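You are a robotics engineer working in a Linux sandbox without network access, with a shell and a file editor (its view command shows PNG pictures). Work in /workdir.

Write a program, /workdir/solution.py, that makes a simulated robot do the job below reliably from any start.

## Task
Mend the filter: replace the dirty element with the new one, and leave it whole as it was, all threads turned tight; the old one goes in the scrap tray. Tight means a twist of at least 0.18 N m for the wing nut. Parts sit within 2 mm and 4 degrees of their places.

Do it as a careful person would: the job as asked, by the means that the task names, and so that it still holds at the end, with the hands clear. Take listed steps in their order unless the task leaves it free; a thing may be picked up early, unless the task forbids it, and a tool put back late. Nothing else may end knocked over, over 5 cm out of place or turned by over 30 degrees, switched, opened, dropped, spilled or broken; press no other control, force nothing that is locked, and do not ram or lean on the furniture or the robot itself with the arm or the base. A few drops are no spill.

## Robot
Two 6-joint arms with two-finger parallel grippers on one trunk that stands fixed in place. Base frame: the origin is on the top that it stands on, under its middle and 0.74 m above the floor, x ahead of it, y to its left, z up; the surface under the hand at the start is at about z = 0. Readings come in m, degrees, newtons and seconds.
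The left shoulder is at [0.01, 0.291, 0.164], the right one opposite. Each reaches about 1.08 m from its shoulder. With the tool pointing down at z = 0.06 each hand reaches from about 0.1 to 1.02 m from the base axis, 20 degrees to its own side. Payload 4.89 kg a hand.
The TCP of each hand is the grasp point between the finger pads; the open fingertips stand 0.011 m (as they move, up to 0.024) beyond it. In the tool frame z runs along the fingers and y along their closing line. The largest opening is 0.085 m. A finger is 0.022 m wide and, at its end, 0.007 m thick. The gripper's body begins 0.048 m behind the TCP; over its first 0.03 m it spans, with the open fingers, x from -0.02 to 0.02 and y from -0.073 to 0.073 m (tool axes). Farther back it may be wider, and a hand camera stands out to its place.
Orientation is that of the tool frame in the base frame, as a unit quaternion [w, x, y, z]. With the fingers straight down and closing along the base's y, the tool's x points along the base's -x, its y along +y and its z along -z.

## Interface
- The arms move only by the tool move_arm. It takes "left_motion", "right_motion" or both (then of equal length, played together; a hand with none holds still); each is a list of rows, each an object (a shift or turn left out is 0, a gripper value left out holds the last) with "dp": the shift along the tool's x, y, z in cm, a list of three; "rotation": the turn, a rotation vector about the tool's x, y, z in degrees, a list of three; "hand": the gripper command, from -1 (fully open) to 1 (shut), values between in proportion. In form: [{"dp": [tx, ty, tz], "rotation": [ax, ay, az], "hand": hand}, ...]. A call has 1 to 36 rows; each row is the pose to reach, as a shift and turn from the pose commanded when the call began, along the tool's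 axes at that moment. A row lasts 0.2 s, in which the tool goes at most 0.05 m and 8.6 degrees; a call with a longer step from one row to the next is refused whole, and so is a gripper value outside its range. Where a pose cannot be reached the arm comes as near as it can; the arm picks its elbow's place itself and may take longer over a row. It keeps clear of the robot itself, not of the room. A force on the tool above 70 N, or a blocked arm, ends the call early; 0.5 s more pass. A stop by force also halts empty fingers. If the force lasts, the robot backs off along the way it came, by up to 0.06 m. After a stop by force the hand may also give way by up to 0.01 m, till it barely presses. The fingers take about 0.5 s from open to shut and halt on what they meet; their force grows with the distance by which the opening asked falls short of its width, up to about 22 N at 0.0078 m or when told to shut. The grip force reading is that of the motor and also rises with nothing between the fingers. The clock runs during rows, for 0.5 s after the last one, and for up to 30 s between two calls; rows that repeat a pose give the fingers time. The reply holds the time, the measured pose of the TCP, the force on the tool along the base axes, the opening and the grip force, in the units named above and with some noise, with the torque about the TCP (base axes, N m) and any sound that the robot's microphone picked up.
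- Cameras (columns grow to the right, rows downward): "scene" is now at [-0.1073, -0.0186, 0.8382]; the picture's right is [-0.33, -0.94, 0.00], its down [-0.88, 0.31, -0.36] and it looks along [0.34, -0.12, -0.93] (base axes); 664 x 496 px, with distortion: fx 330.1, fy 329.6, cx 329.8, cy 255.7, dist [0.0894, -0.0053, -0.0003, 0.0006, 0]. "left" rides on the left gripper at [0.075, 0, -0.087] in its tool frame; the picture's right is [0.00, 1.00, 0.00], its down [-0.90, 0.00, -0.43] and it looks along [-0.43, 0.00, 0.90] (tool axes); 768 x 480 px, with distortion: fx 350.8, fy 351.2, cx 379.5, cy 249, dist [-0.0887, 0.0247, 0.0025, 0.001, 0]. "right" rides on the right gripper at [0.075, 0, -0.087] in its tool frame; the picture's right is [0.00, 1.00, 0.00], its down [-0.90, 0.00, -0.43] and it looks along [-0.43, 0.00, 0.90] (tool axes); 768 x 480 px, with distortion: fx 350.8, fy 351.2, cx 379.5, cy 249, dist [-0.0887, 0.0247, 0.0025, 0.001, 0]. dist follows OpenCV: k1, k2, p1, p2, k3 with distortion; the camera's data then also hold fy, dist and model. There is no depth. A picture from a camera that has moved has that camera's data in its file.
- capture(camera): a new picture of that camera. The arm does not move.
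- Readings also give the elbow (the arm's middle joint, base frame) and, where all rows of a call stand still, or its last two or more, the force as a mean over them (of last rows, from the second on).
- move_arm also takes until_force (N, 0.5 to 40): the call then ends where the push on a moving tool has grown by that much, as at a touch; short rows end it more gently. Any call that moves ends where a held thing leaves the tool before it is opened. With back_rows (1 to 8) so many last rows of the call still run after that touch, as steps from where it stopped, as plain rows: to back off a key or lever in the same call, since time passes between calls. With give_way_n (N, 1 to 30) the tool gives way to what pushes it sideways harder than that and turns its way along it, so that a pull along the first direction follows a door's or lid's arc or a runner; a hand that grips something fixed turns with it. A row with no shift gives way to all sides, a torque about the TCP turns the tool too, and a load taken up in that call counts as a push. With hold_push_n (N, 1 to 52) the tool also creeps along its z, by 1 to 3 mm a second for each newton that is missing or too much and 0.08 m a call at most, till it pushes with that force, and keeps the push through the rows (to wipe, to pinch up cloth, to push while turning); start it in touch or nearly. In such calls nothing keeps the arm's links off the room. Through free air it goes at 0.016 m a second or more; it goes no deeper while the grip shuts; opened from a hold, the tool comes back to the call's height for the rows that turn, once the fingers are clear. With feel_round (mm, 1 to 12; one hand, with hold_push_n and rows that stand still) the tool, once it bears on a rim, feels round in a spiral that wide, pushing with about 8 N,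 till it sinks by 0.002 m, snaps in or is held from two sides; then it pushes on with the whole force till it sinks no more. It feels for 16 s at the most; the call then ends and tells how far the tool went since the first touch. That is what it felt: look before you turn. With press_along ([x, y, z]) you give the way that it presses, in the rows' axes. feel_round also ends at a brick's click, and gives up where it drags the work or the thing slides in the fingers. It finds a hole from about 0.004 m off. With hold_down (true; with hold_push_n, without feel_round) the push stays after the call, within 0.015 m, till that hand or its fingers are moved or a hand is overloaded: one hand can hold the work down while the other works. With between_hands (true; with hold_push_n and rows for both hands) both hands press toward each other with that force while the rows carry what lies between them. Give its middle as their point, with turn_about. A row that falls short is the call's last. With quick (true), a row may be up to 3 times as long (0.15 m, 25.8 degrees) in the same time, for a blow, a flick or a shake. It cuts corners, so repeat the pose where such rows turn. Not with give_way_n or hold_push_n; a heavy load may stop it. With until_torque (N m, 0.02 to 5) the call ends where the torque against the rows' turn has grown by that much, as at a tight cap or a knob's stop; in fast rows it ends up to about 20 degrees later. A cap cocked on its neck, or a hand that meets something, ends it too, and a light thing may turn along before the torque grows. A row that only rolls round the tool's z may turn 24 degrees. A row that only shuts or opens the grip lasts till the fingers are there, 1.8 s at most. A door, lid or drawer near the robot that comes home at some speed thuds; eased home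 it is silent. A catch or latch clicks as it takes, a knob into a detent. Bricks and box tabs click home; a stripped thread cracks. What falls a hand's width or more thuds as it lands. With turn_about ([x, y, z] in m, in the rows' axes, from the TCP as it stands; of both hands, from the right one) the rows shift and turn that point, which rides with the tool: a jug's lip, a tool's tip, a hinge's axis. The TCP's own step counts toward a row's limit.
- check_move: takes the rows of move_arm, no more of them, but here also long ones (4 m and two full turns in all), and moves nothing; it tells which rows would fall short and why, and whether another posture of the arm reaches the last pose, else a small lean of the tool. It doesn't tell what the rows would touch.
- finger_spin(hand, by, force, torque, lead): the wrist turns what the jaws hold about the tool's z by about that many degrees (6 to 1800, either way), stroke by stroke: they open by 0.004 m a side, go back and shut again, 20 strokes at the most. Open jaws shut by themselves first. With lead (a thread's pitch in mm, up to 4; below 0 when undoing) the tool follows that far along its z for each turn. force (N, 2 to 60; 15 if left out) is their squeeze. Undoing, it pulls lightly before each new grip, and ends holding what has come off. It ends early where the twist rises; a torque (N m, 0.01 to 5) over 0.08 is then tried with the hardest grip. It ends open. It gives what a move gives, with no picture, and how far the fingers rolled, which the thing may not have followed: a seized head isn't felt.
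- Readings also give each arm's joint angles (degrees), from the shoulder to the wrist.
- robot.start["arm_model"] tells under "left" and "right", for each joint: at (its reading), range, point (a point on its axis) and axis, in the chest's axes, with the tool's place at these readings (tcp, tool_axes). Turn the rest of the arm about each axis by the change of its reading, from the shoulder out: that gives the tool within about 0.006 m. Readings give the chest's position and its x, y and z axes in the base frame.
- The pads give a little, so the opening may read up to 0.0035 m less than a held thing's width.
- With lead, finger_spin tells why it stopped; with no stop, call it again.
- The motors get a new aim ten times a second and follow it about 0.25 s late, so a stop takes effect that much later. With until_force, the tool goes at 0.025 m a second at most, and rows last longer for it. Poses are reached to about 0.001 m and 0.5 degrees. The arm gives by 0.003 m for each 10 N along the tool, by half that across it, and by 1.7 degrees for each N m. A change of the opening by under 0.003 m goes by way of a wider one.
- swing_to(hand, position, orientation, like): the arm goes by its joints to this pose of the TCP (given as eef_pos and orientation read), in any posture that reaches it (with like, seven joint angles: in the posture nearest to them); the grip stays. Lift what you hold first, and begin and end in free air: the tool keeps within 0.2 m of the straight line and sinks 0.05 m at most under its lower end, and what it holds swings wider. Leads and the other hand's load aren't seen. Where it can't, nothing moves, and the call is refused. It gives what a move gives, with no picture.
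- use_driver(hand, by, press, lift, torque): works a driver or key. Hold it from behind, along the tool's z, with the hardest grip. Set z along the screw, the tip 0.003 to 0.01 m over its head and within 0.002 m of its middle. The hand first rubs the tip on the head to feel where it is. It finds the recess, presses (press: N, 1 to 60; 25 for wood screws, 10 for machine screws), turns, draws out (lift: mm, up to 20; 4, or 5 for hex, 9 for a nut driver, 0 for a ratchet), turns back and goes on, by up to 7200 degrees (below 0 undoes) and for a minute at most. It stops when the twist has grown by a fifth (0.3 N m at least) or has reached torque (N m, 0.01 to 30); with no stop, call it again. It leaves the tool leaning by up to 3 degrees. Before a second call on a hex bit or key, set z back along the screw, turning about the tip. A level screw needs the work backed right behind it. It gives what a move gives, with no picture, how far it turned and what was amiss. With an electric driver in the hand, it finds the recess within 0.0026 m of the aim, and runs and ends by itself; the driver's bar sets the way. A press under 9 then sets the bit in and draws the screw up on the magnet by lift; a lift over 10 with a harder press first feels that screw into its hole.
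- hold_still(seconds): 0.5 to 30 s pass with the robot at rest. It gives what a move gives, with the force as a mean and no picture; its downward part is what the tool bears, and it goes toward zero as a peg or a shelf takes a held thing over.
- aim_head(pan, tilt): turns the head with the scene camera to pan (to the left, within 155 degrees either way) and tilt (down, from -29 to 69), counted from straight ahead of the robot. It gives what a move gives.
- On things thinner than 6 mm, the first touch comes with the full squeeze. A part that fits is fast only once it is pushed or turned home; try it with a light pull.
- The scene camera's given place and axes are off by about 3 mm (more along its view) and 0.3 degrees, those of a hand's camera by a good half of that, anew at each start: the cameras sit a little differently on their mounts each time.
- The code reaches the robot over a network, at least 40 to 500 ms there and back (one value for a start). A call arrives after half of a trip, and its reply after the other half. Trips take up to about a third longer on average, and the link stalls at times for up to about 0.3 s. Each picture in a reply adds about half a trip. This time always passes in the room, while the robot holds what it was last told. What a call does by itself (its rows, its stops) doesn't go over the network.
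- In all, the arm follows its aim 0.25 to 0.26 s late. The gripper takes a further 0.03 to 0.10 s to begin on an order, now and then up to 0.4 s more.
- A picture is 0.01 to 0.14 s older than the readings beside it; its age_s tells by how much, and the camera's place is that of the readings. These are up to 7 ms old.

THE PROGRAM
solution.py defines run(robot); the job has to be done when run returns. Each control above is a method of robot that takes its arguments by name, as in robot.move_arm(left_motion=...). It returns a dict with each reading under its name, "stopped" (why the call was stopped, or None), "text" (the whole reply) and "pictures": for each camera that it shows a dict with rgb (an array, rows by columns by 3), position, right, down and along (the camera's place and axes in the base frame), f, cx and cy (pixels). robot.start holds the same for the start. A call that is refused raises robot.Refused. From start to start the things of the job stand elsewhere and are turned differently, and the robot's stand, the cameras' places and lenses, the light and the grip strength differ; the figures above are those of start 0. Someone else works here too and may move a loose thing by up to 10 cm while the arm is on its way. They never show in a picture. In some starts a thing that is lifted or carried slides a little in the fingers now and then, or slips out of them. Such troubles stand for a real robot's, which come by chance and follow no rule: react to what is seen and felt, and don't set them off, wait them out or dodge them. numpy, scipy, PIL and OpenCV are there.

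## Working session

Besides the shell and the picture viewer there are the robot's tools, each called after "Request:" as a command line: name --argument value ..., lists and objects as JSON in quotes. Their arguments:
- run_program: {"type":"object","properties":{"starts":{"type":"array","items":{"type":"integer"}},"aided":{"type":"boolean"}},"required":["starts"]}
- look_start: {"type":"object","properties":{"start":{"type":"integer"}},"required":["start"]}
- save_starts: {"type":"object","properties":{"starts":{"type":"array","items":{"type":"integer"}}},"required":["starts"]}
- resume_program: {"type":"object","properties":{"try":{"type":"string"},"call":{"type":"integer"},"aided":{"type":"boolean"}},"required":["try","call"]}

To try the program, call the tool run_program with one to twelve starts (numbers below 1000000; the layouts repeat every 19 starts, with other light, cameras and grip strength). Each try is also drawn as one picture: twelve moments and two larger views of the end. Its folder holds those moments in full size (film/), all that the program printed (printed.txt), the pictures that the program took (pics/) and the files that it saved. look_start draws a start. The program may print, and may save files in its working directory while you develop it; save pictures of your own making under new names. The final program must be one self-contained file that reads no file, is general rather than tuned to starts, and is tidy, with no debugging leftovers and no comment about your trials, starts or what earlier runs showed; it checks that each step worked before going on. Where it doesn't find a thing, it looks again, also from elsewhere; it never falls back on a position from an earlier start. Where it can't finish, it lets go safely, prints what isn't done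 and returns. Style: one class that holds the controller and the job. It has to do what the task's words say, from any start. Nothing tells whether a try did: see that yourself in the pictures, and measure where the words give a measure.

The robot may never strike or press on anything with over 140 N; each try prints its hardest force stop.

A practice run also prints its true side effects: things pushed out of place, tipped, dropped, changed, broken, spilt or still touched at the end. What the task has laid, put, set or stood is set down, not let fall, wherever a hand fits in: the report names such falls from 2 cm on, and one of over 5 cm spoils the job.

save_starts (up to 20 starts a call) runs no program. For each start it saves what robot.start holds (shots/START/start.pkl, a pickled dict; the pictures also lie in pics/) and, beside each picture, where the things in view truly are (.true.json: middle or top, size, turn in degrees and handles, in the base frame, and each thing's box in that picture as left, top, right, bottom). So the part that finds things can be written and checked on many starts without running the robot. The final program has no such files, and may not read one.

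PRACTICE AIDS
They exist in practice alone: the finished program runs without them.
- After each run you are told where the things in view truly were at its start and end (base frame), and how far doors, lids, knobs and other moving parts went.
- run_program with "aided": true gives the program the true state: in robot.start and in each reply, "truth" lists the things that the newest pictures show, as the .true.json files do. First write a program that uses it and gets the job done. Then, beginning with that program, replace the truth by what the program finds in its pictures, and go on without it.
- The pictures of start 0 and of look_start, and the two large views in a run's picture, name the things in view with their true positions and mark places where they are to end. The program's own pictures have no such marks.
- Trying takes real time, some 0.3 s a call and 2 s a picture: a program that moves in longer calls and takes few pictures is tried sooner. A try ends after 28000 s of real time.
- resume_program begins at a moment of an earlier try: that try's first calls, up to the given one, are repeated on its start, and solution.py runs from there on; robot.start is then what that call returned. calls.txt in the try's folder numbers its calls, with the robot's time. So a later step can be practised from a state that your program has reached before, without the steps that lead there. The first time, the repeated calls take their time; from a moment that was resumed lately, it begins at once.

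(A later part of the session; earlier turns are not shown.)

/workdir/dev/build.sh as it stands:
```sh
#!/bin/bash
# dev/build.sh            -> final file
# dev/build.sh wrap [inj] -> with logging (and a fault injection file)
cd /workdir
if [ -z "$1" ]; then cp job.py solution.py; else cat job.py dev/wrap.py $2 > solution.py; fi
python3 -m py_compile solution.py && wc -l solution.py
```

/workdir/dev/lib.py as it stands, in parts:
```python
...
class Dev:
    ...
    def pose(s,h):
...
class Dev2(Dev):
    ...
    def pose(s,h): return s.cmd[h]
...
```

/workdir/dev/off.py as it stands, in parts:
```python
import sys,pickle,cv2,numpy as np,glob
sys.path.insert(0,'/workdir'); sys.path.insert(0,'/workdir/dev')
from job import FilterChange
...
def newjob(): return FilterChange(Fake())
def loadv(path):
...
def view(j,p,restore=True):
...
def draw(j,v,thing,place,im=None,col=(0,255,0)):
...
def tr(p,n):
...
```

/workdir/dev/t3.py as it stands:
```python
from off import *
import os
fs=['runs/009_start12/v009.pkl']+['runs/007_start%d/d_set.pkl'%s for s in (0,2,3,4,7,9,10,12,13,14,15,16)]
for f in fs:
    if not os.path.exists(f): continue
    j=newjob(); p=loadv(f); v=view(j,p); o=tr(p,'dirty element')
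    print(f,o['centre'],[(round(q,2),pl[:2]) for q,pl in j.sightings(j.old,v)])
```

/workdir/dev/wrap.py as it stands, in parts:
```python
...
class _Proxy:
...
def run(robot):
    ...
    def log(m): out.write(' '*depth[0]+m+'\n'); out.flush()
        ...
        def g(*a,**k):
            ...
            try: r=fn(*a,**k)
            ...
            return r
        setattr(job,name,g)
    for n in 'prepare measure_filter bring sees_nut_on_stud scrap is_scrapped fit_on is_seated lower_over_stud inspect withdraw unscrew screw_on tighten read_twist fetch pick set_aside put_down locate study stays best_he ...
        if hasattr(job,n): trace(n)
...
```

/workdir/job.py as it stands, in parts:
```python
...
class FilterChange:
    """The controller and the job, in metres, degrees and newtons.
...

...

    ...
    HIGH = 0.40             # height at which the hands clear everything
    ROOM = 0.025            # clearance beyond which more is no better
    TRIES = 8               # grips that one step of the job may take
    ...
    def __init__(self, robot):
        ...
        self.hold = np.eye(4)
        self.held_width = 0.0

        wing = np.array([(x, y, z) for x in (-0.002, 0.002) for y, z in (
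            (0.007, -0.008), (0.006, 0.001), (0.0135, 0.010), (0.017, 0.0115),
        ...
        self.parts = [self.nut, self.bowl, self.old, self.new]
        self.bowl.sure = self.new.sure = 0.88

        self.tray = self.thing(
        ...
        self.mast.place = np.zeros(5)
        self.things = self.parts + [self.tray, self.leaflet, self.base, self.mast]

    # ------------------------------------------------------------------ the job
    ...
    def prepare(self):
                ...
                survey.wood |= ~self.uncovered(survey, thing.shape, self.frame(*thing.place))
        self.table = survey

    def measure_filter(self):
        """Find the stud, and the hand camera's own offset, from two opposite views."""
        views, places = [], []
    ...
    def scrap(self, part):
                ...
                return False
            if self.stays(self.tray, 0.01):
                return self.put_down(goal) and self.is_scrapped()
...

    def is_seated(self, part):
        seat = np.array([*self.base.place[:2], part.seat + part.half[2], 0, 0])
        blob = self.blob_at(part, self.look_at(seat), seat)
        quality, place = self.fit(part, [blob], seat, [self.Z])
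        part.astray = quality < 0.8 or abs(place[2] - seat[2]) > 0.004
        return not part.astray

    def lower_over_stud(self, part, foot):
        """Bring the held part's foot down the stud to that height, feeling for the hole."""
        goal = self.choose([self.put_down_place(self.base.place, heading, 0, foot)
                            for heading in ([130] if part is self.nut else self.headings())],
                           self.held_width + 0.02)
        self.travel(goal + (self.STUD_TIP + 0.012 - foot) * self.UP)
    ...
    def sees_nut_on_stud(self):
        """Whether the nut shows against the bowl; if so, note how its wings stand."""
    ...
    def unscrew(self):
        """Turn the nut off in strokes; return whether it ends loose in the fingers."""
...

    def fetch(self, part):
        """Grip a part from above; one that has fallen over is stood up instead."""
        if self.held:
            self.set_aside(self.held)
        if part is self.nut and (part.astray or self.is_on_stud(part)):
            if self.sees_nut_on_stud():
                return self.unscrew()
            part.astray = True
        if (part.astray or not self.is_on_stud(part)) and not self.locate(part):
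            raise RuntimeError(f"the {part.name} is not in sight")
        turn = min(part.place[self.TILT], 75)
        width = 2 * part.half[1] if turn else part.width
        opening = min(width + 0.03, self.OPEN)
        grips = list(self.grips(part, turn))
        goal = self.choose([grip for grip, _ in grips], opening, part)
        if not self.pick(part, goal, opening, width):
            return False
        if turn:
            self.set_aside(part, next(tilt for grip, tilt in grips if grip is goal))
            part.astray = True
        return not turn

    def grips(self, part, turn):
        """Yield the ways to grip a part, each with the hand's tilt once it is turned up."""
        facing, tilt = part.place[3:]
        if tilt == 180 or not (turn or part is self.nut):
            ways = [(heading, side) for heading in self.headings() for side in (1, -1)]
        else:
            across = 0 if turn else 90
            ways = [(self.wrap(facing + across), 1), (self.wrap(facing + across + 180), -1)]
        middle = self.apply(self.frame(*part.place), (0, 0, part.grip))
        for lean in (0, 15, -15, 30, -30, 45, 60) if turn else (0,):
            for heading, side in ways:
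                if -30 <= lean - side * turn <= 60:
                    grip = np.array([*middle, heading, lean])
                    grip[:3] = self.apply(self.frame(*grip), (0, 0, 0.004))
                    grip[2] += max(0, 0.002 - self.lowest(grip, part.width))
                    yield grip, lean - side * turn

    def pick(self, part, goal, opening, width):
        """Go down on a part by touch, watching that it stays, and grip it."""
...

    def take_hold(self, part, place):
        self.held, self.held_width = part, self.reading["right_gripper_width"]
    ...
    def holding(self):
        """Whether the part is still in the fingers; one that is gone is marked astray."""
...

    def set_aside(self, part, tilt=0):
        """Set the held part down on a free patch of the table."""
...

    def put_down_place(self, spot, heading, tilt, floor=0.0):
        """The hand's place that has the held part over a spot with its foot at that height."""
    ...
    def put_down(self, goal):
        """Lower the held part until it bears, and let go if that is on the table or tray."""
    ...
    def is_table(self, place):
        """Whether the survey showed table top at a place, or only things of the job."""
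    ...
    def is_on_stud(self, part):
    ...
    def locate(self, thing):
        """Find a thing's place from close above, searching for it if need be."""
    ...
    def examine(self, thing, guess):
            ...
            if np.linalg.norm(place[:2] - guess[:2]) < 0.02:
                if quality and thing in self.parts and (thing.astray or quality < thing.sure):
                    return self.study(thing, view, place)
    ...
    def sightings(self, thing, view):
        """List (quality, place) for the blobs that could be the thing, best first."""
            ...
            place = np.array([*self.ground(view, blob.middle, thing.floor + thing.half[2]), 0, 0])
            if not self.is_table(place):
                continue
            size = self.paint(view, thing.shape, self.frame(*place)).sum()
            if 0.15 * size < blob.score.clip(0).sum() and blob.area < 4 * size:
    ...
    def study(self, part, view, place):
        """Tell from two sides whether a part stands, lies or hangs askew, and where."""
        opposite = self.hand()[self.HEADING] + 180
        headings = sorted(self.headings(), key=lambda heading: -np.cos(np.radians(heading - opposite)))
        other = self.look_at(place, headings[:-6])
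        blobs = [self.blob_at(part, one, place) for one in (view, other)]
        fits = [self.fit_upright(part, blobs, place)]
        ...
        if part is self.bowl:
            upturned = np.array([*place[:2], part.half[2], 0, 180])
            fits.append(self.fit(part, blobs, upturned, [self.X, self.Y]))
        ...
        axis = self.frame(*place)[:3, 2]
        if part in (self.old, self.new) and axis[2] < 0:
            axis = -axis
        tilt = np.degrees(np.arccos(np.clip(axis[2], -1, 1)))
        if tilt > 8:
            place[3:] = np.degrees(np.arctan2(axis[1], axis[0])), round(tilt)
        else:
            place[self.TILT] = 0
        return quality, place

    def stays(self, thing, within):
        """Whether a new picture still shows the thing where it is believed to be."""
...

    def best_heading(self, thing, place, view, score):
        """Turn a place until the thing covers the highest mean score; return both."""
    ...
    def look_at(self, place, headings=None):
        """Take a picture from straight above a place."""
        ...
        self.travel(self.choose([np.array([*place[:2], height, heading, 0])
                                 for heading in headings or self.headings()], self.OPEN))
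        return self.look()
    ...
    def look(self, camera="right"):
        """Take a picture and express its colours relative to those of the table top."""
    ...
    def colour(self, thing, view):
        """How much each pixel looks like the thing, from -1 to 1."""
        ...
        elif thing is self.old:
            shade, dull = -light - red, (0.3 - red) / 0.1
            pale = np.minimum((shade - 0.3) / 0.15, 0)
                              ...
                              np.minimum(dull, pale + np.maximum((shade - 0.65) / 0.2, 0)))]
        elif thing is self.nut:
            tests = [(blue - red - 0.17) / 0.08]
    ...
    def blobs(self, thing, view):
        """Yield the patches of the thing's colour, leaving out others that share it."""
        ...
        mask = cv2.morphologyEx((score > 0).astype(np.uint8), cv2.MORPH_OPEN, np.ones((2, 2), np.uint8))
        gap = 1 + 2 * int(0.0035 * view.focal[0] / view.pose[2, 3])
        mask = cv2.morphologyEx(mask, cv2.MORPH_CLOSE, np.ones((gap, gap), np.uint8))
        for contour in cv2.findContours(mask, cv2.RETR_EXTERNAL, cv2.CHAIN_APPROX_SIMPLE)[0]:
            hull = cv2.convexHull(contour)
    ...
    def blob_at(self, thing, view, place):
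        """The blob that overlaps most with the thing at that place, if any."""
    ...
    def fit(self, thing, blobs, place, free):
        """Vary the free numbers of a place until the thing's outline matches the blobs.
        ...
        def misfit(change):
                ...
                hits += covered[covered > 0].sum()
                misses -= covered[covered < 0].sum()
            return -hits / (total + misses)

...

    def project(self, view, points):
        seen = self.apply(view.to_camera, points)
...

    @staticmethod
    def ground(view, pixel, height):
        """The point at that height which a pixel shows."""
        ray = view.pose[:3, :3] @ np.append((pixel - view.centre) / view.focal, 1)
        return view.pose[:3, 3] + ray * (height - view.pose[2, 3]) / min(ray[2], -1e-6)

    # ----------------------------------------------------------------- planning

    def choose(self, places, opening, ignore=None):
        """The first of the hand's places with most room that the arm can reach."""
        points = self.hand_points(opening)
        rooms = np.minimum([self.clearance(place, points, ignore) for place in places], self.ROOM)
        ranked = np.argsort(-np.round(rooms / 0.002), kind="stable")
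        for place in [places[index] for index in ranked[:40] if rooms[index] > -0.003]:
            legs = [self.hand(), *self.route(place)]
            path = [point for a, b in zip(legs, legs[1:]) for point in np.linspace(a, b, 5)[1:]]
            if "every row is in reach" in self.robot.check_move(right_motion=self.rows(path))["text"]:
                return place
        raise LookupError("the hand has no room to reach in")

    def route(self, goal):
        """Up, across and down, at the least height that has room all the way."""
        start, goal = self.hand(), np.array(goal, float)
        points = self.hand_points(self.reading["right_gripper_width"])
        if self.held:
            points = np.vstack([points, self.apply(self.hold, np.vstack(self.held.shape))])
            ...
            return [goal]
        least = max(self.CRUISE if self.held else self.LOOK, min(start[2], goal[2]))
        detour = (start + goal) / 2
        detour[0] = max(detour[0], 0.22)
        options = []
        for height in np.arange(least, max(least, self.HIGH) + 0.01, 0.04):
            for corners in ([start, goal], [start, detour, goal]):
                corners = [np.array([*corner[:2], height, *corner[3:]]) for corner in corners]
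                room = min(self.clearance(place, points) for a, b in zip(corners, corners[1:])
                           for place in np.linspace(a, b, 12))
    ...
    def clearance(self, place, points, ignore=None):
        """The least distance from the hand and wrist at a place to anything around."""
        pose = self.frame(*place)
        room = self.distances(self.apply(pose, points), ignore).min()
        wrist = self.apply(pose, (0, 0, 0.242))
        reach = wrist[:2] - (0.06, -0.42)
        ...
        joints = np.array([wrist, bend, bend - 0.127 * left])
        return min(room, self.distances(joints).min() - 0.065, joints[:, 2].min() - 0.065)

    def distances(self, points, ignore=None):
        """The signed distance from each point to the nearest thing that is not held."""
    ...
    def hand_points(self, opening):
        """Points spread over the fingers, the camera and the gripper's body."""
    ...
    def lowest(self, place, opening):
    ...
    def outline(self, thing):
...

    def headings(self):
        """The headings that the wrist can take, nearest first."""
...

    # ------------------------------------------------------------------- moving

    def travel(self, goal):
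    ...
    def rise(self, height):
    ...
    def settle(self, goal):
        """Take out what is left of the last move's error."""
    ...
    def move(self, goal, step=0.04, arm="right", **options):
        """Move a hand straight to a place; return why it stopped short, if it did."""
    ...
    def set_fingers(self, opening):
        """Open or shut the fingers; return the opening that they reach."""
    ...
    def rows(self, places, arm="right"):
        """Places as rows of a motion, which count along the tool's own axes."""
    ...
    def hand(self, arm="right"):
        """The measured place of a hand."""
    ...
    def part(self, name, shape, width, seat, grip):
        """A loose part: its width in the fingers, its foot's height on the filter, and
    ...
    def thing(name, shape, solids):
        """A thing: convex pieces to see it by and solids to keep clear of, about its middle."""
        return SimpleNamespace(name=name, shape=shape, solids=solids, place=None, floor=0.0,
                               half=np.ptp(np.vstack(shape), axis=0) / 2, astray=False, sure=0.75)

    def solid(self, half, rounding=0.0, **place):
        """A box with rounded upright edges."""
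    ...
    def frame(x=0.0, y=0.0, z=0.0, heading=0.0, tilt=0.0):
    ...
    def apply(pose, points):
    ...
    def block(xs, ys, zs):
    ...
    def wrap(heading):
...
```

View /workdir/tmp/a.png

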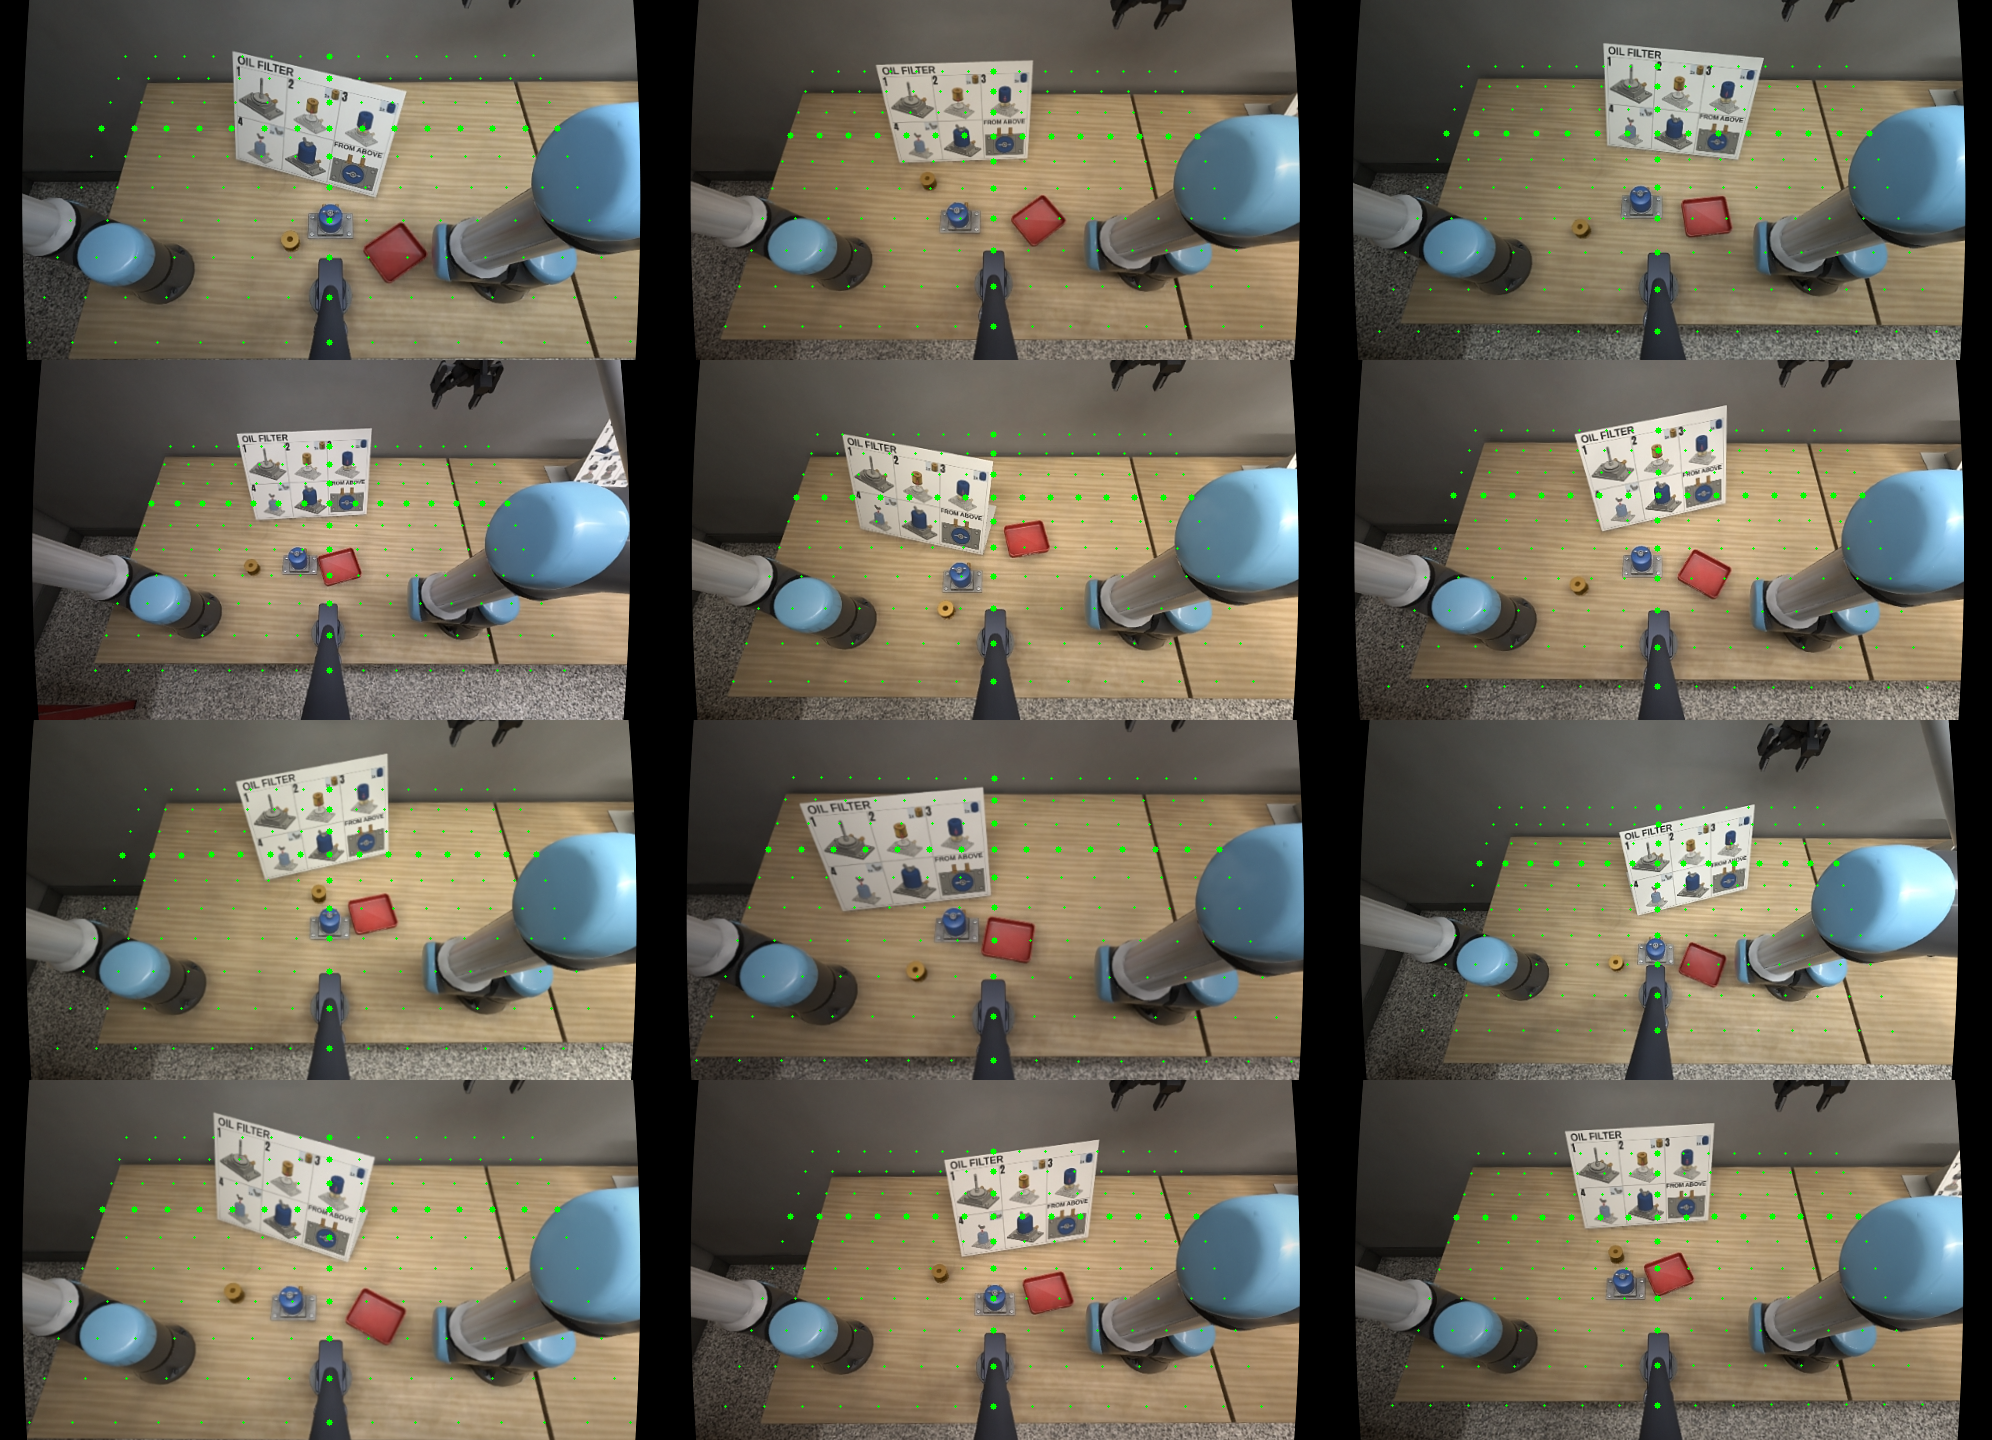

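```bash
cd /workdir && cat > dev/x1.py <<'EOF'


def run(robot):
    j=FilterChange(robot)
    for arm in ("left", "right"):
        j.move([*j.hand(arm)[:2], j.HIGH, 0, 0], arm=arm)
    for x, y, heading in ((0.40, 0.80, 40), (0.0, 0.98, 95), (-0.38, 0.75, 150)):
        j.move([x, y, j.HIGH, heading, 0], arm="left")
    j.move([0.25,0,0.3,45,0])
    pts=j.hand_points(0.085); out=open('map.txt','w'); why={}
    def ok(p):
        a=j.hand(); b=np.array([*p[:2],0.2,*p[3:]]); 
        path=[q for u,v in((a,b),(b,np.array(p))) for q in np.linspace(u,v,5)[1:]]
        t=robot.check_move(right_motion=j.rows(path))['text']
        if 'every row' in t: return '.'
        k=t[t.index('(')+1:].split(':',1)[1].split(';')[0][:60]
        why.setdefault(k,(chr(97+len(why)),t[:300])); return why[k][0]
    for h in (0,90,180):
        print('heading',h,file=out)
        for x in (0.18,0.14,0.11,0.08,0.05,0.0):
            row=''
            for y in (0.4,0.32,0.26,0.2,0.15,0.1,0.06,0.0,-0.06,-0.1,-0.15,-0.2,-0.26):
                p=[x,y,0.05,h,0]; row+=' %s%4d'%(ok(p),1000*j.clearance(p,pts))
            print(x,row,file=out)
    print(why,file=out)
EOF
cat job.py dev/x1.py > solution.py
```

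```text
(no output)
```

Request:
run_program --starts '[0]' --aided true

```text
start 0: the program ran to its end; ended at 91 s after 240 calls; force stops 0; side effects: none; picture: runs/012_start0/film.png
truly, at the start (base frame, m): new element middle [0.136, 0.101, 0.023], turned 9.0 degrees; filter bowl middle [0.185, 0.0, 0.06], turned -90.0 degrees; wing nut middle [0.185, 0.0, 0.101], turned -90.0 degrees; scrap tray top [0.109, -0.164, 0.004], turned -56.0 degrees; leaflet middle [0.42, 0.047, 0.133], turned -107.0 degrees
truly, at the end (base frame, m): new element middle [0.136, 0.101, 0.023], turned 9.0 degrees; filter bowl middle [0.185, 0.0, 0.06], turned -90.0 degrees; wing nut middle [0.185, 0.0, 0.101], turned -90.0 degrees; scrap tray top [0.109, -0.164, 0.004], turned -56.0 degrees; leaflet middle [0.42, 0.047, 0.133], turned -107.0 degrees; scrap tray middle [0.109, -0.164, 0.013], turned -56.0 degrees
```

```bash
cd /workdir && cat runs/012_start0/map.txt
```

```text
heading 0
0.18  a -67 . -11 .  42 .  87 .  62 .  47 .  20 .  18 .  20 .  51 .  19 . -17 b -23
0.14  a -73 a -24 .  15 .  62 .  31 .  13 .  14 .  18 .  19 .  42 .   6 . -22 b -23
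0.11  a -75 a -49 .   2 .  44 .   8 . -11 .  -7 . -10 .  13 .  13 .   0 b -23 b -23
0.08  a -83 a -63 .  -3 .  29 . -11 . -36 . -27 b  -6 . -13 .   5 .  -3 b -23 b -23
0.05  a -79 a -61 .  -2 .  19 . -27 . -60 b -43 b -37 b -24 .   5 .  -3 b -23 b -23
0.0  a -63 a -41 .   5 .  14 b -34 b -72 b -45 b -87 b -27 b   5 .   1 . -23 b -23
heading 90
0.18  a -43 .   2 .  52 .  90 .  62 .  47 .  32 .  29 .  32 .  60 .  19 . -17 b -23
0.14  a -82 b  -9 .  33 .  62 .  31 .  13 .  13 .  -5 .  13 .  53 .   6 . -22 b -23
0.11  a -84 a -17 .  23 .  44 .   8 . -11 .  -7 . -26 .  13 .  45 .   0 b -23 b -23
0.08  a -83 a -28 .  17 .  29 . -11 . -36 . -27 b -26 .   9 .  34 .  -3 b -23 b -27
0.05  a -88 a -31 .  16 .  19 . -27 . -60 b -43 b -37 b  -8 .  24 .  -3 b -23 b -27
0.0  a -87 a -15 .  26 .  14 b -34 b -72 b -45 b -87 b -27 .  13 .   1 . -23 b -23
heading 180
0.18  a -12 .  13 .  42 .  87 .  62 .  47 .  46 .  61 .  70 .  66 .  19 . -17 b -23
0.14  a -47 a -24 .  15 .  62 .  31 .  13 .  14 .  25 .  35 .  42 .   6 . -22 b -23
0.11  a -68 a -49 .   2 .  44 .   8 . -11 .  -7 .  13 .  13 .  13 .   0 . -23 b -23
0.08  a -83 a -63 .  -3 .  29 . -11 . -36 . -27 .  -6 . -13 .   5 .  -3 b -23 b -23
0.05  a -79 a -61 .  -2 .  19 . -27 . -60 b -43 b -37 b -24 .   5 .  -3 b -23 b -23
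0.0  a -83 a -41 .   5 .  14 b -34 b -72 b -45 b -87 b -27 b   5 .   1 . -23 b -23
{' the arm would meet the other arm': ('a', 'right hand would fall short: row 5, 6, 7, 8 (row 5: the arm would meet the other arm; short by 0.008 m and 0.0 degrees; no clear posture reaches the last pose from here; it does with the tool turned by [0.0, 30.0, 0.0] degrees about the base axes)'), " the arm would meet the robot's body": ('b', "right hand would fall short: row 6, 7, 8 (row 6: the arm would meet the robot's body; short by 0.014 m and 0.0 degrees; no clear posture reaches the last pose from here; it does with the tool turned by [-15.0, 0.0, 0.0] degrees about the base axes)")}
```

```bash
cd /workdir && cat > dev/t7.py <<'EOF'
from off import *
rows=[]
for f in sys.argv[2:]:
    j=newjob(); p=loadv(f); v=view(j,p); t=getattr(j,sys.argv[1])
    sc=j.colour(t,v); im=v.bgr.copy()
    for q,pl in j.sightings(t,v): draw(j,v,t,pl,im); print(f,round(q,2),pl)
    rows.append(np.hstack([im,cv2.applyColorMap(np.uint8((sc*v.known+1)*127),cv2.COLORMAP_JET)]))
cv2.imwrite('tmp/a.png',np.vstack(rows))
EOF
python3 dev/t7.py old runs/011_start4/v019.pkl runs/011_start15/v009.pkl $(ls runs/011_start14/v0{11,12,13,14,15,16,17,18}.pkl | while read f; do python3 - <<EOF
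import sys; sys.path.insert(0,'dev')
from off import *
p=loadv('$f'); o=tr(p,'dirty element')
if o and o['centre'][2]<0.024 and p['state']['right_eef_pos'][2]>0.13 and not p['held']: print('$f')
EOF
done | head -1)
```

```text
runs/011_start4/v019.pkl 0.65 [ 0.323  -0.1037  0.0225  0.      0.    ]
runs/011_start4/v019.pkl 0.28 [ 0.391  -0.1186  0.0225  0.      0.    ]
```

View /workdir/tmp/a.png

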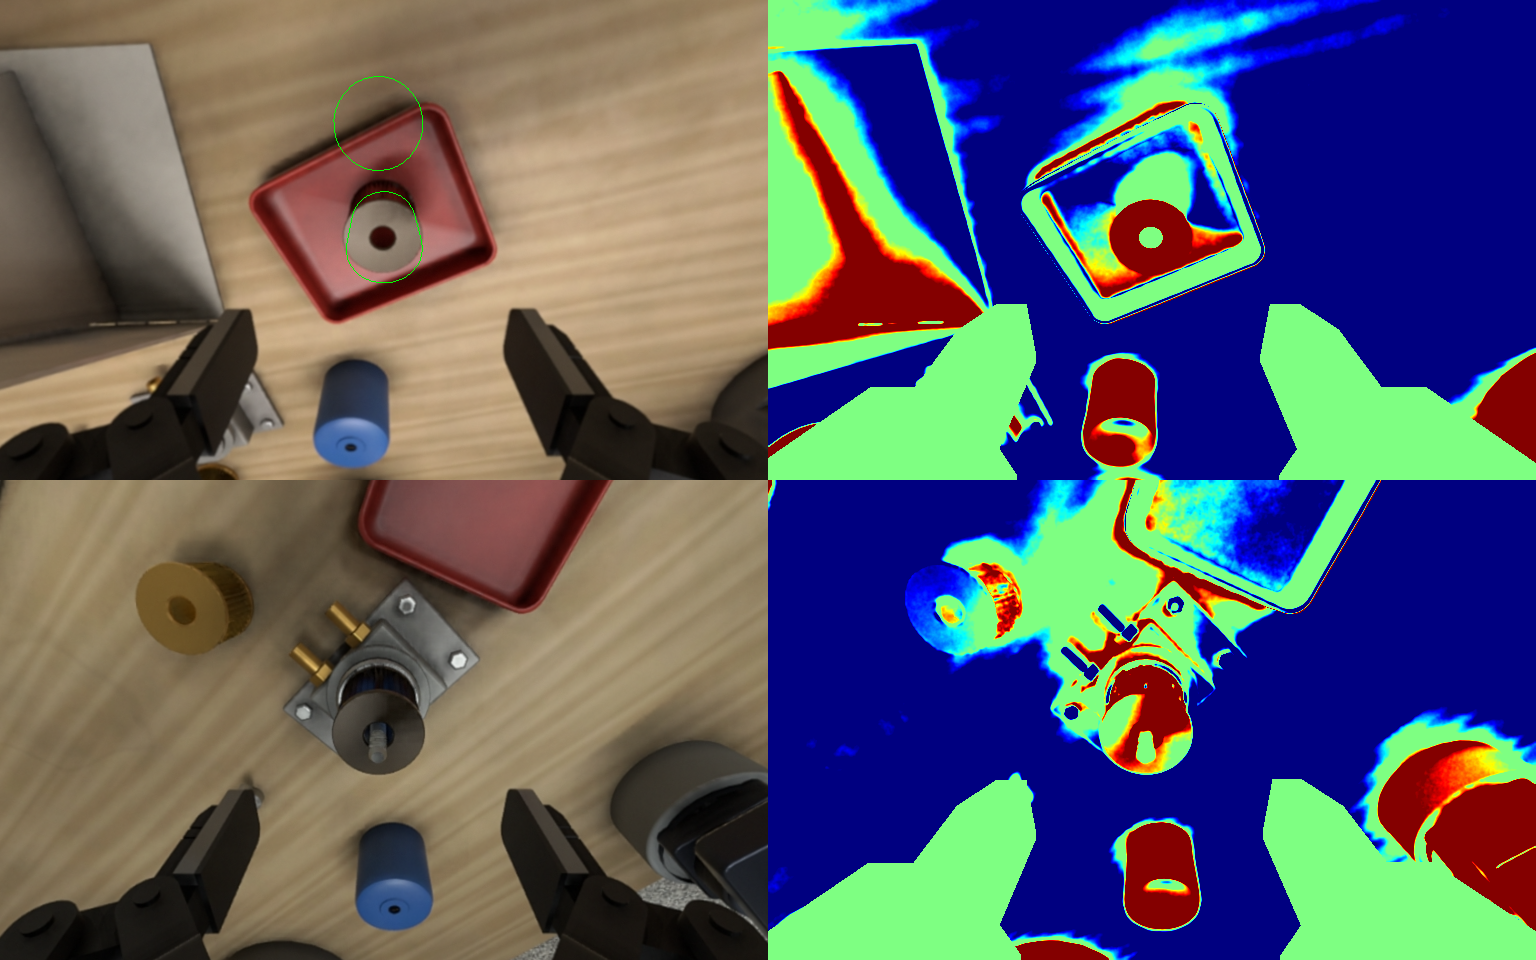

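```bash
cd /workdir && cat > dev/ed.py <<'EOF'
class Ed:
    def __init__(s,f='/workdir/job.py'): s.f=f; s.s=open(f).read()
    def rep(s,a,b,n=1):
        assert s.s.count(a)==n,(a,s.s.count(a)); s.s=s.s.replace(a,b)
    def between(s,a,b,new):
        assert s.s.count(a)==1,(a,s.s.count(a))
        i=s.s.index(a); k=s.s.index(b,i); s.s=s.s[:i]+new+s.s[k:]
    def save(s): open(s.f,'w').write(s.s)
EOF
cat > tmp/p.py <<'EOF'
import sys; sys.path.insert(0,'/workdir/dev')
from ed import Ed
e=Ed(); rep,between=e.rep,e.between
rep('ROOM = 0.025 ','ROOM = 0.016 ')
rep('''        self.things = self.parts + [self.tray, self.leaflet, self.base, self.mast]
''','''        self.wall = self.thing("wall", [self.block((0,), (0,), (0,))],
                               [self.solid((0.5, 2, 2), x=0.5)])
        self.things = self.parts + [self.tray, self.leaflet, self.base, self.mast, self.wall]
''')
rep('''        self.table = survey
''','''        self.table = survey
        far_edge = max(x for x in np.arange(0.3, 1, 0.01) for y in (-0.4, 0.45) if self.is_table((x, y)))
        self.wall.place = np.array([far_edge - 0.02, 0, 0, 0, 0])
''')
rep('''        self.held_width = 0.0
''','''        self.held_width = 0.0
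        self.doubted = np.zeros(2)
''')
between('    def is_seated(self, part):','    def lower_over_stud','''    def is_seated(self, part):
        """Whether a part is on its seat; one that is not even upright on the stud is astray."""
        seat = np.array([*self.base.place[:2], part.seat + part.half[2], 0, 0])
        blob = self.blob_at(part, self.look_at(seat), seat)
        quality, place = self.fit(part, [blob], seat, [self.Z])
        gap = place[2] - seat[2]
        part.astray = quality < 0.75 or not -0.004 < gap < 0.012
        if not part.astray:
            part.place = place
        return not part.astray and gap < 0.004

''')
between('    def fetch(self, part):','    def take_hold(','''    def fetch(self, part):
        """Grip a part upright from above; one that has fallen over is set right instead."""
        if self.held:
            self.set_aside(self.held)
        if part is self.nut and (part.astray or self.is_on_stud(part)):
            if self.sees_nut_on_stud():
                return self.unscrew()
            part.astray = True
        elif part.astray:
            self.is_seated(part)
        if (part.astray or not self.is_on_stud(part)) and not self.locate(part):
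            raise RuntimeError(f"the {part.name} is not in sight")
        if part.place[self.TILT]:
            self.set_right(part)
            return False
        across = self.wrap(part.place[self.HEADING] + np.array([90, 270]))
        grips = [np.array([*part.place[:2], part.place[2] + part.grip + 0.004, heading, 0])
                 for heading in (across if part is self.nut else self.headings())]
        return self.pick(part, grips, part.width, part.width + (0.02 if part is self.old else 0))

    def set_right(self, part):
        """Stand a toppled part up or, where there is no room for that, lay it in the open."""
        facing, tilt = part.place[3:]
        grips = []
        for turn, lean in ((180, -15), (0, 45), (180, -30), (0, 60), (180, 0), (0, 30),
                           (0, 0), (90, 0), (270, 0)):
            along, back = (0, 0.019) if turn % 180 else (0.6 * part.grip, 0.004)
            point = self.apply(self.frame(*part.place), (0, 0, along))
            grip = np.array([*point, self.wrap(facing + turn), lean])
            grip[:3] = self.apply(self.frame(*grip), (0, 0, back))
            lack = max(0, 0.002 - self.lowest(grip, part.width))
            grip[:3] = self.apply(self.frame(*grip[:4]), (lack * np.tan(np.radians(lean / 2)), 0, lack))
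            grips.append(grip)
        if self.pick(part, grips, 2 * min(part.half[1:]) - 0.004, 2 * max(part.half[1:]) + 0.006):
            heading, lean = self.hand()[3:]
            upright = np.clip(lean - tilt * np.cos(np.radians(heading - facing)), -30, 60)
            self.set_aside(part, heading + 180 - facing, upright)
        part.astray = True

    def pick(self, part, grips, least, most):
        """Go down on a part by touch, watching that it stays, and grip it at such a width."""
        opening = min(least + 0.03 if least == most else most + 0.02, self.OPEN)
        goal = self.choose(grips, opening, part)
        watch = not self.is_on_stud(part) and np.abs(part.place[:2] - self.doubted).max() > 0.003
        self.set_fingers(opening)
        top = self.outline(part)[:, 2].max()
        above = goal + max(0, top + 0.008 - self.lowest(goal, 0)) * self.UP
        self.travel(above)
        if not watch or self.stays(part):
            self.settle(above)
            blocked = self.move(goal, step=0.004, until_force=5)
            if not blocked and (not watch or self.stays(part)):
                self.settle(goal)
                if least - 0.004 < self.set_fingers(0) < most + 0.004:
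                    self.take_hold(part, part.place)
                    return True
                self.set_fingers(opening)
                blocked = True
            part.astray = part.astray or bool(blocked)
        self.move(above)
        return False

''')
between('    def set_aside(self, part','    def put_down_place','''    def set_aside(self, part, heading=None, tilt=0):
        """Set the held part down on a free patch of the table."""
        tried = []
        for _ in range(3):
            self.rise(self.CRUISE)
            if not self.holding():
                return False
            goal = self.choose([self.put_down_place(spot, turn, tilt) for spot in self.free_spots(tried)
                                for turn in self.headings(heading)], self.held_width + 0.02)
            self.travel(goal + 0.065 * self.UP)
            if self.holding() and self.put_down(goal):
                return True
            tried.append(goal[:2])
        return False

    def free_spots(self, tried):
        """Spots of bare table, best first: roomy ones near the filter."""
        spots = np.array([(x, y, 0.015) for x in np.arange(0.14, 0.5, 0.03)
                          for y in np.arange(-0.33, 0.4, 0.03) if self.is_table((x, y))])
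        room = self.distances(spots)
        for spot in tried:
            room = np.minimum(room, np.linalg.norm(spots[:, :2] - spot, axis=1) - 0.06)
        way = np.linalg.norm(spots[:, :2] - self.base.place[:2], axis=1)
        return spots[np.argsort(0.1 * way - np.minimum(room, 0.08))[:40]]

''')
rep("if self.stays(self.tray, 0.01):","if self.stays(self.tray):")
between('    def stays(self, thing','    def best_heading','''    def stays(self, thing):
        """Whether a new picture still shows the thing where it is believed to be."""
        blob = self.blob_at(thing, self.look(), thing.place)
        quality, place = self.fit(thing, [blob], thing.place, [self.X, self.Y])
        within = 0.012 if thing in (self.tray, self.old) else 0.005
        if quality > 0.3 and np.linalg.norm(place[:2] - thing.place[:2]) < within:
            return True
        self.doubted = thing.place[:2].copy()
        return False

''')
rep('''                if quality and thing in self.parts and (thing.astray or quality < thing.sure):''',
    '''                unsure = thing.astray or quality < (0.75 if thing is self.nut else 0.85)
                if quality and unsure and thing in (self.nut, self.bowl, self.new):''')
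rep('''        self.bowl.sure = self.new.sure = 0.88
''','')
rep(', astray=False, sure=0.75)',', astray=False)')
between('        opposite = self.hand()[self.HEADING] + 180','        blobs = [self.blob_at(part, one','''        other = self.look_at(place, self.headings(self.hand()[self.HEADING] + 180)[:-6])
''')
rep('upturned = np.array([*place[:2], part.half[2], 0, 180])','upturned = np.array([*place[:2], part.half[2], 180, 180])')
rep('''        if part in (self.old, self.new) and axis[2] < 0:''','''        if part is self.new and axis[2] < 0:''')
rep('''        if tilt > 8:
            place[3:] = np.degrees(np.arctan2(axis[1], axis[0])), round(tilt)
        else:
            place[self.TILT] = 0
''','''        if tilt < 8:
            place[self.TILT] = 0
        elif tilt < 179:
            place[3:] = np.degrees(np.arctan2(axis[1], axis[0])), tilt
''')
rep('for heading in headings or self.headings()], self.OPEN))','for heading in headings or self.headings(0)], self.OPEN))')
between('            shade, dull = -light - red','        elif thing is self.nut:','''            shade, dull = -light - red, (0.15 - red) / 0.05
            pale = np.minimum((shade - 0.3) / 0.15, 0)
            broad = cv2.morphologyEx(shade, cv2.MORPH_OPEN, self.disc(view, 0.014))
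            in_tray = np.any([blob.inside for blob in self.blobs(self.tray, view)], axis=0)
            tests = [np.where(in_tray, np.maximum(dull, pale),
                              np.minimum(dull, pale + np.maximum((broad - 0.7) / 0.2, 0)))]
''')
between('        gap = 1 + 2 * int(0.0035','        for contour in','''        mask = cv2.morphologyEx(mask, cv2.MORPH_CLOSE, self.disc(view, 0.008))
''')
rep('''    def project(self, view, points):''','''    @staticmethod
    def disc(view, diameter):
        """A round mask that is about so wide on the table."""
        size = 1 + 2 * int(diameter / 2 * view.focal[0] / view.pose[2, 3])
        return cv2.getStructuringElement(cv2.MORPH_ELLIPSE, (size, size))

    def project(self, view, points):''')
rep('''                misses -= covered[covered < 0].sum()
''','''                misses += 0.02 * covered.size - covered[covered < 0].sum()
''')
between('        """The first of the hand\'s places','    def route(','''        """The first of the hand's places with most room that the arm can reach."""
        points = self.hand_points(opening)
        rooms = np.minimum([self.clearance(place, points, ignore) for place in places], self.ROOM)
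        refused = []
        for index in np.argsort(-np.round(rooms / 0.002), kind="stable"):
            place = places[index]
            if rooms[index] < -0.003 or refused.count(place[self.HEADING]) > 3:
                continue
            legs = [self.hand(), *self.route(place)]
            path = [point for a, b in zip(legs, legs[1:]) for point in np.linspace(a, b, 5)[1:]]
            if "every row is in reach" in self.robot.check_move(right_motion=self.rows(path))["text"]:
                return place
            refused.append(place[self.HEADING])
        raise LookupError("the hand has no room to reach in")

''')
between('        least = max(self.CRUISE if','                room = min(self.clearance','''        detour = (start + goal) / 2
        detour[0] = max(detour[0], 0.22)
        options = []
        for height in np.arange(self.CRUISE if self.held else self.LOOK, self.HIGH + 0.03, 0.04):
            for corners in ([start, goal], [start, detour, goal]):
                corners = [corner + max(0, height - corner[2]) * self.UP for corner in corners]
''')
rep('''        room = self.distances(self.apply(pose, points), ignore).min()
''','''        points = self.apply(pose, points)
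        room = self.distances(points, ignore).min() if points[:, 2].min() > -0.001 else -1
''')
rep('self.distances(joints).min() - 0.065','self.distances(joints, self.mast).min() - 0.065')
between('    def headings(self):','    # ------------------------------------------------------------------- moving','''    def headings(self, wanted=None):
        """The headings that the wrist can take, nearest to the wanted or present one first."""
        wanted = self.hand()[self.HEADING] if wanted is None else self.wrap(wanted)
        return sorted(range(-90, 196, 15), key=lambda heading: abs(heading - wanted))

''')
rep('''            if not self.is_table(place):
                continue
''','''            if not self.is_table(place) or abs(place[1]) > 0.55:
                continue
''')
e.save()
w=Ed('/workdir/dev/wrap.py'); w.rep("fetch pick","fetch set_right pick"); w.save()
EOF
python3 tmp/p.py; python3 dev/t3.py | sed 's/np.float64//g; s/array//g'; python3 dev/t7.py old runs/011_start4/v019.pkl runs/011_start15/v009.pkl; dev/build.sh wrap dev/inj_slip.py
```

```text
1049 solution.pyTraceback (most recent call last):
  File "/workdir/dev/t3.py", line 6, in <module>
    j=newjob(); p=loadv(f); v=view(j,p); o=tr(p,'dirty element')
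                              ~~~~^^^^^
  File "/workdir/dev/off.py", line 19, in view
    t.place=p['places'][t.name]
            ~~~~~~~~~~~^^^^^^^^
KeyError: 'wall'
Traceback (most recent call last):
  File "/workdir/dev/t7.py", line 4, in <module>
    j=newjob(); p=loadv(f); v=view(j,p); t=getattr(j,sys.argv[1])
                              ~~~~^^^^^
  File "/workdir/dev/off.py", line 19, in view
    t.place=p['places'][t.name]
            ~~~~~~~~~~~^^^^^^^^
KeyError: 'wall'
```

```bash
cd /workdir && sed -i "s/t.place=p\['places'\]\[t.name\]/t.place=p['places'].get(t.name)/" dev/off.py; python3 dev/t3.py | sed 's/np.float64//g; s/array//g'; python3 dev/t7.py old runs/011_start4/v019.pkl runs/011_start15/v009.pkl
cat > dev/inj_topple.py <<'EOF'


def inject(job,px,log):
    rng=np.random.default_rng(int(abs(px.start['right_eef_pos'][0])*1e4)+SEED); travel=job.travel
    todo=[WHO[i] for i in rng.permutation(len(WHO))[:COUNT]]
    def travel2(goal):
        part=job.held
        if part and part.name in todo and abs(job.hand()[4])<3 and abs(goal[4])<3 and np.linalg.norm(job.hand()[:2]-goal[:2])>0.03:
            job.rise(job.CRUISE); a=job.hand(); spots=[]
            for _ in range(200):
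                xy=a[:2]+rng.uniform(0.1,1)*(goal[:2]-a[:2])+rng.normal(0,0.02,2)
                if job.distances(np.array([[*xy,0.012]]))[0]>MARGIN: spots.append(np.array([*xy,rng.uniform(0.09,0.14),rng.uniform(-80,180),rng.uniform(50,60)]))
            try: g=job.choose(spots[:60],0.085) if spots else None
            except LookupError: g=None
            if g is not None and job.holding():
                todo.remove(part.name); travel(g)
                if job.holding():
                    log('INJECT topple %s'%part.name); print('inj',part.name,end='; ')
                    job.set_fingers(0.085); job.move(g+(0.17-g[2])*job.UP); job.set_fingers(0); job.move([*g[:2],0.17,g[3],0]); return
        return travel(goal)
    job.travel=travel2
SEED=0; COUNT=2; MARGIN=0.03; WHO=['wing nut','bowl','old element','new element']
EOF
dev/build.sh wrap dev/inj_topple.py
cat > dev/sum.sh <<'EOF'
#!/bin/bash
# dev/sum.sh run start : short story of a try
grep -h "INJECT\|LOST\|< study\|< locate\|< examine (0\(,\|\.[0-5]\)\|! \|< pick\|> set_right\|> set_aside\|> bring\|< is_s\|< lower\|< stays F\|< sees\|< unscrew\|< tighten\|< put_down F\|Error\|passed its\|blocked" /workdir/runs/$1_start$2/log.txt | cut -c1-${3:-110}
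EOF
chmod +x dev/sum.sh
```

```text
runs/009_start12/v009.pkl [0.103, -0.15, 0.027] [((0.97), ([ 0.1035, -0.1501]))]
runs/007_start0/d_set.pkl [0.112, -0.164, 0.027] [((0.97), ([ 0.1149, -0.164 ]))]
runs/007_start2/d_set.pkl [0.204, -0.134, 0.027] [((0.97), ([ 0.2065, -0.1357])), ((0.82), ([ 0.463 , -0.1861])), ((0.79), ([ 0.343 , -0.0768]))]
runs/007_start3/d_set.pkl [0.226, -0.038, 0.027] [((0.97), ([ 0.2285, -0.0399])), ((0.84), ([ 0.4983, -0.0743])), ((0.67), ([ 0.3463, -0.0093]))]
runs/007_start4/d_set.pkl [0.326, -0.099, 0.027] [((0.97), ([ 0.3319, -0.1001])), ((0.86), ([0.3266, 0.1301]))]
runs/007_start7/d_set.pkl [0.205, -0.137, 0.027] [((0.97), ([ 0.5264, -0.1452])), ((0.97), ([ 0.2084, -0.1377])), ((0.79), ([ 0.3575, -0.0745]))]
runs/007_start9/d_set.pkl [0.278, -0.129, 0.027] [((0.97), ([ 0.2813, -0.1282])), ((0.96), ([ 0.1611, -0.1191])), ((0.82), ([ 0.5528, -0.1161]))]
runs/007_start12/d_set.pkl [0.099, -0.151, 0.027] [((0.97), ([ 0.1037, -0.1508])), ((0.85), ([ 0.2441, -0.1093]))]
runs/007_start13/d_set.pkl [0.16, -0.118, 0.027] [((0.97), ([ 0.1629, -0.116 ]))]
runs/007_start14/d_set.pkl [0.215, -0.158, 0.027] [((0.97), ([ 0.2178, -0.1568])), ((0.96), ([ 0.4846, -0.0849])), ((0.91), ([ 0.4587, -0.2336]))]
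runs/007_start15/d_set.pkl [0.279, -0.033, 0.027] [((0.97), ([ 0.2852, -0.032 ])), ((0.94), ([ 0.1611, -0.0384])), ((0.88), ([ 0.5414, -0.1003]))]
runs/007_start16/d_set.pkl [0.317, -0.125, 0.027] [((0.97), ([ 0.3206, -0.124 ])), ((0.76), ([ 0.5292, -0.0668]))]
runs/011_start4/v019.pkl 0.97 [ 0.3298 -0.1047  0.0225  0.      0.    ]
runs/011_start4/v019.pkl 0.41 [0.3336 0.0995 0.0225 0.     0.    ]
runs/011_start15/v009.pkl 0.93 [0.23   0.1029 0.0225 0.     0.    ]
1055 solution.py
```

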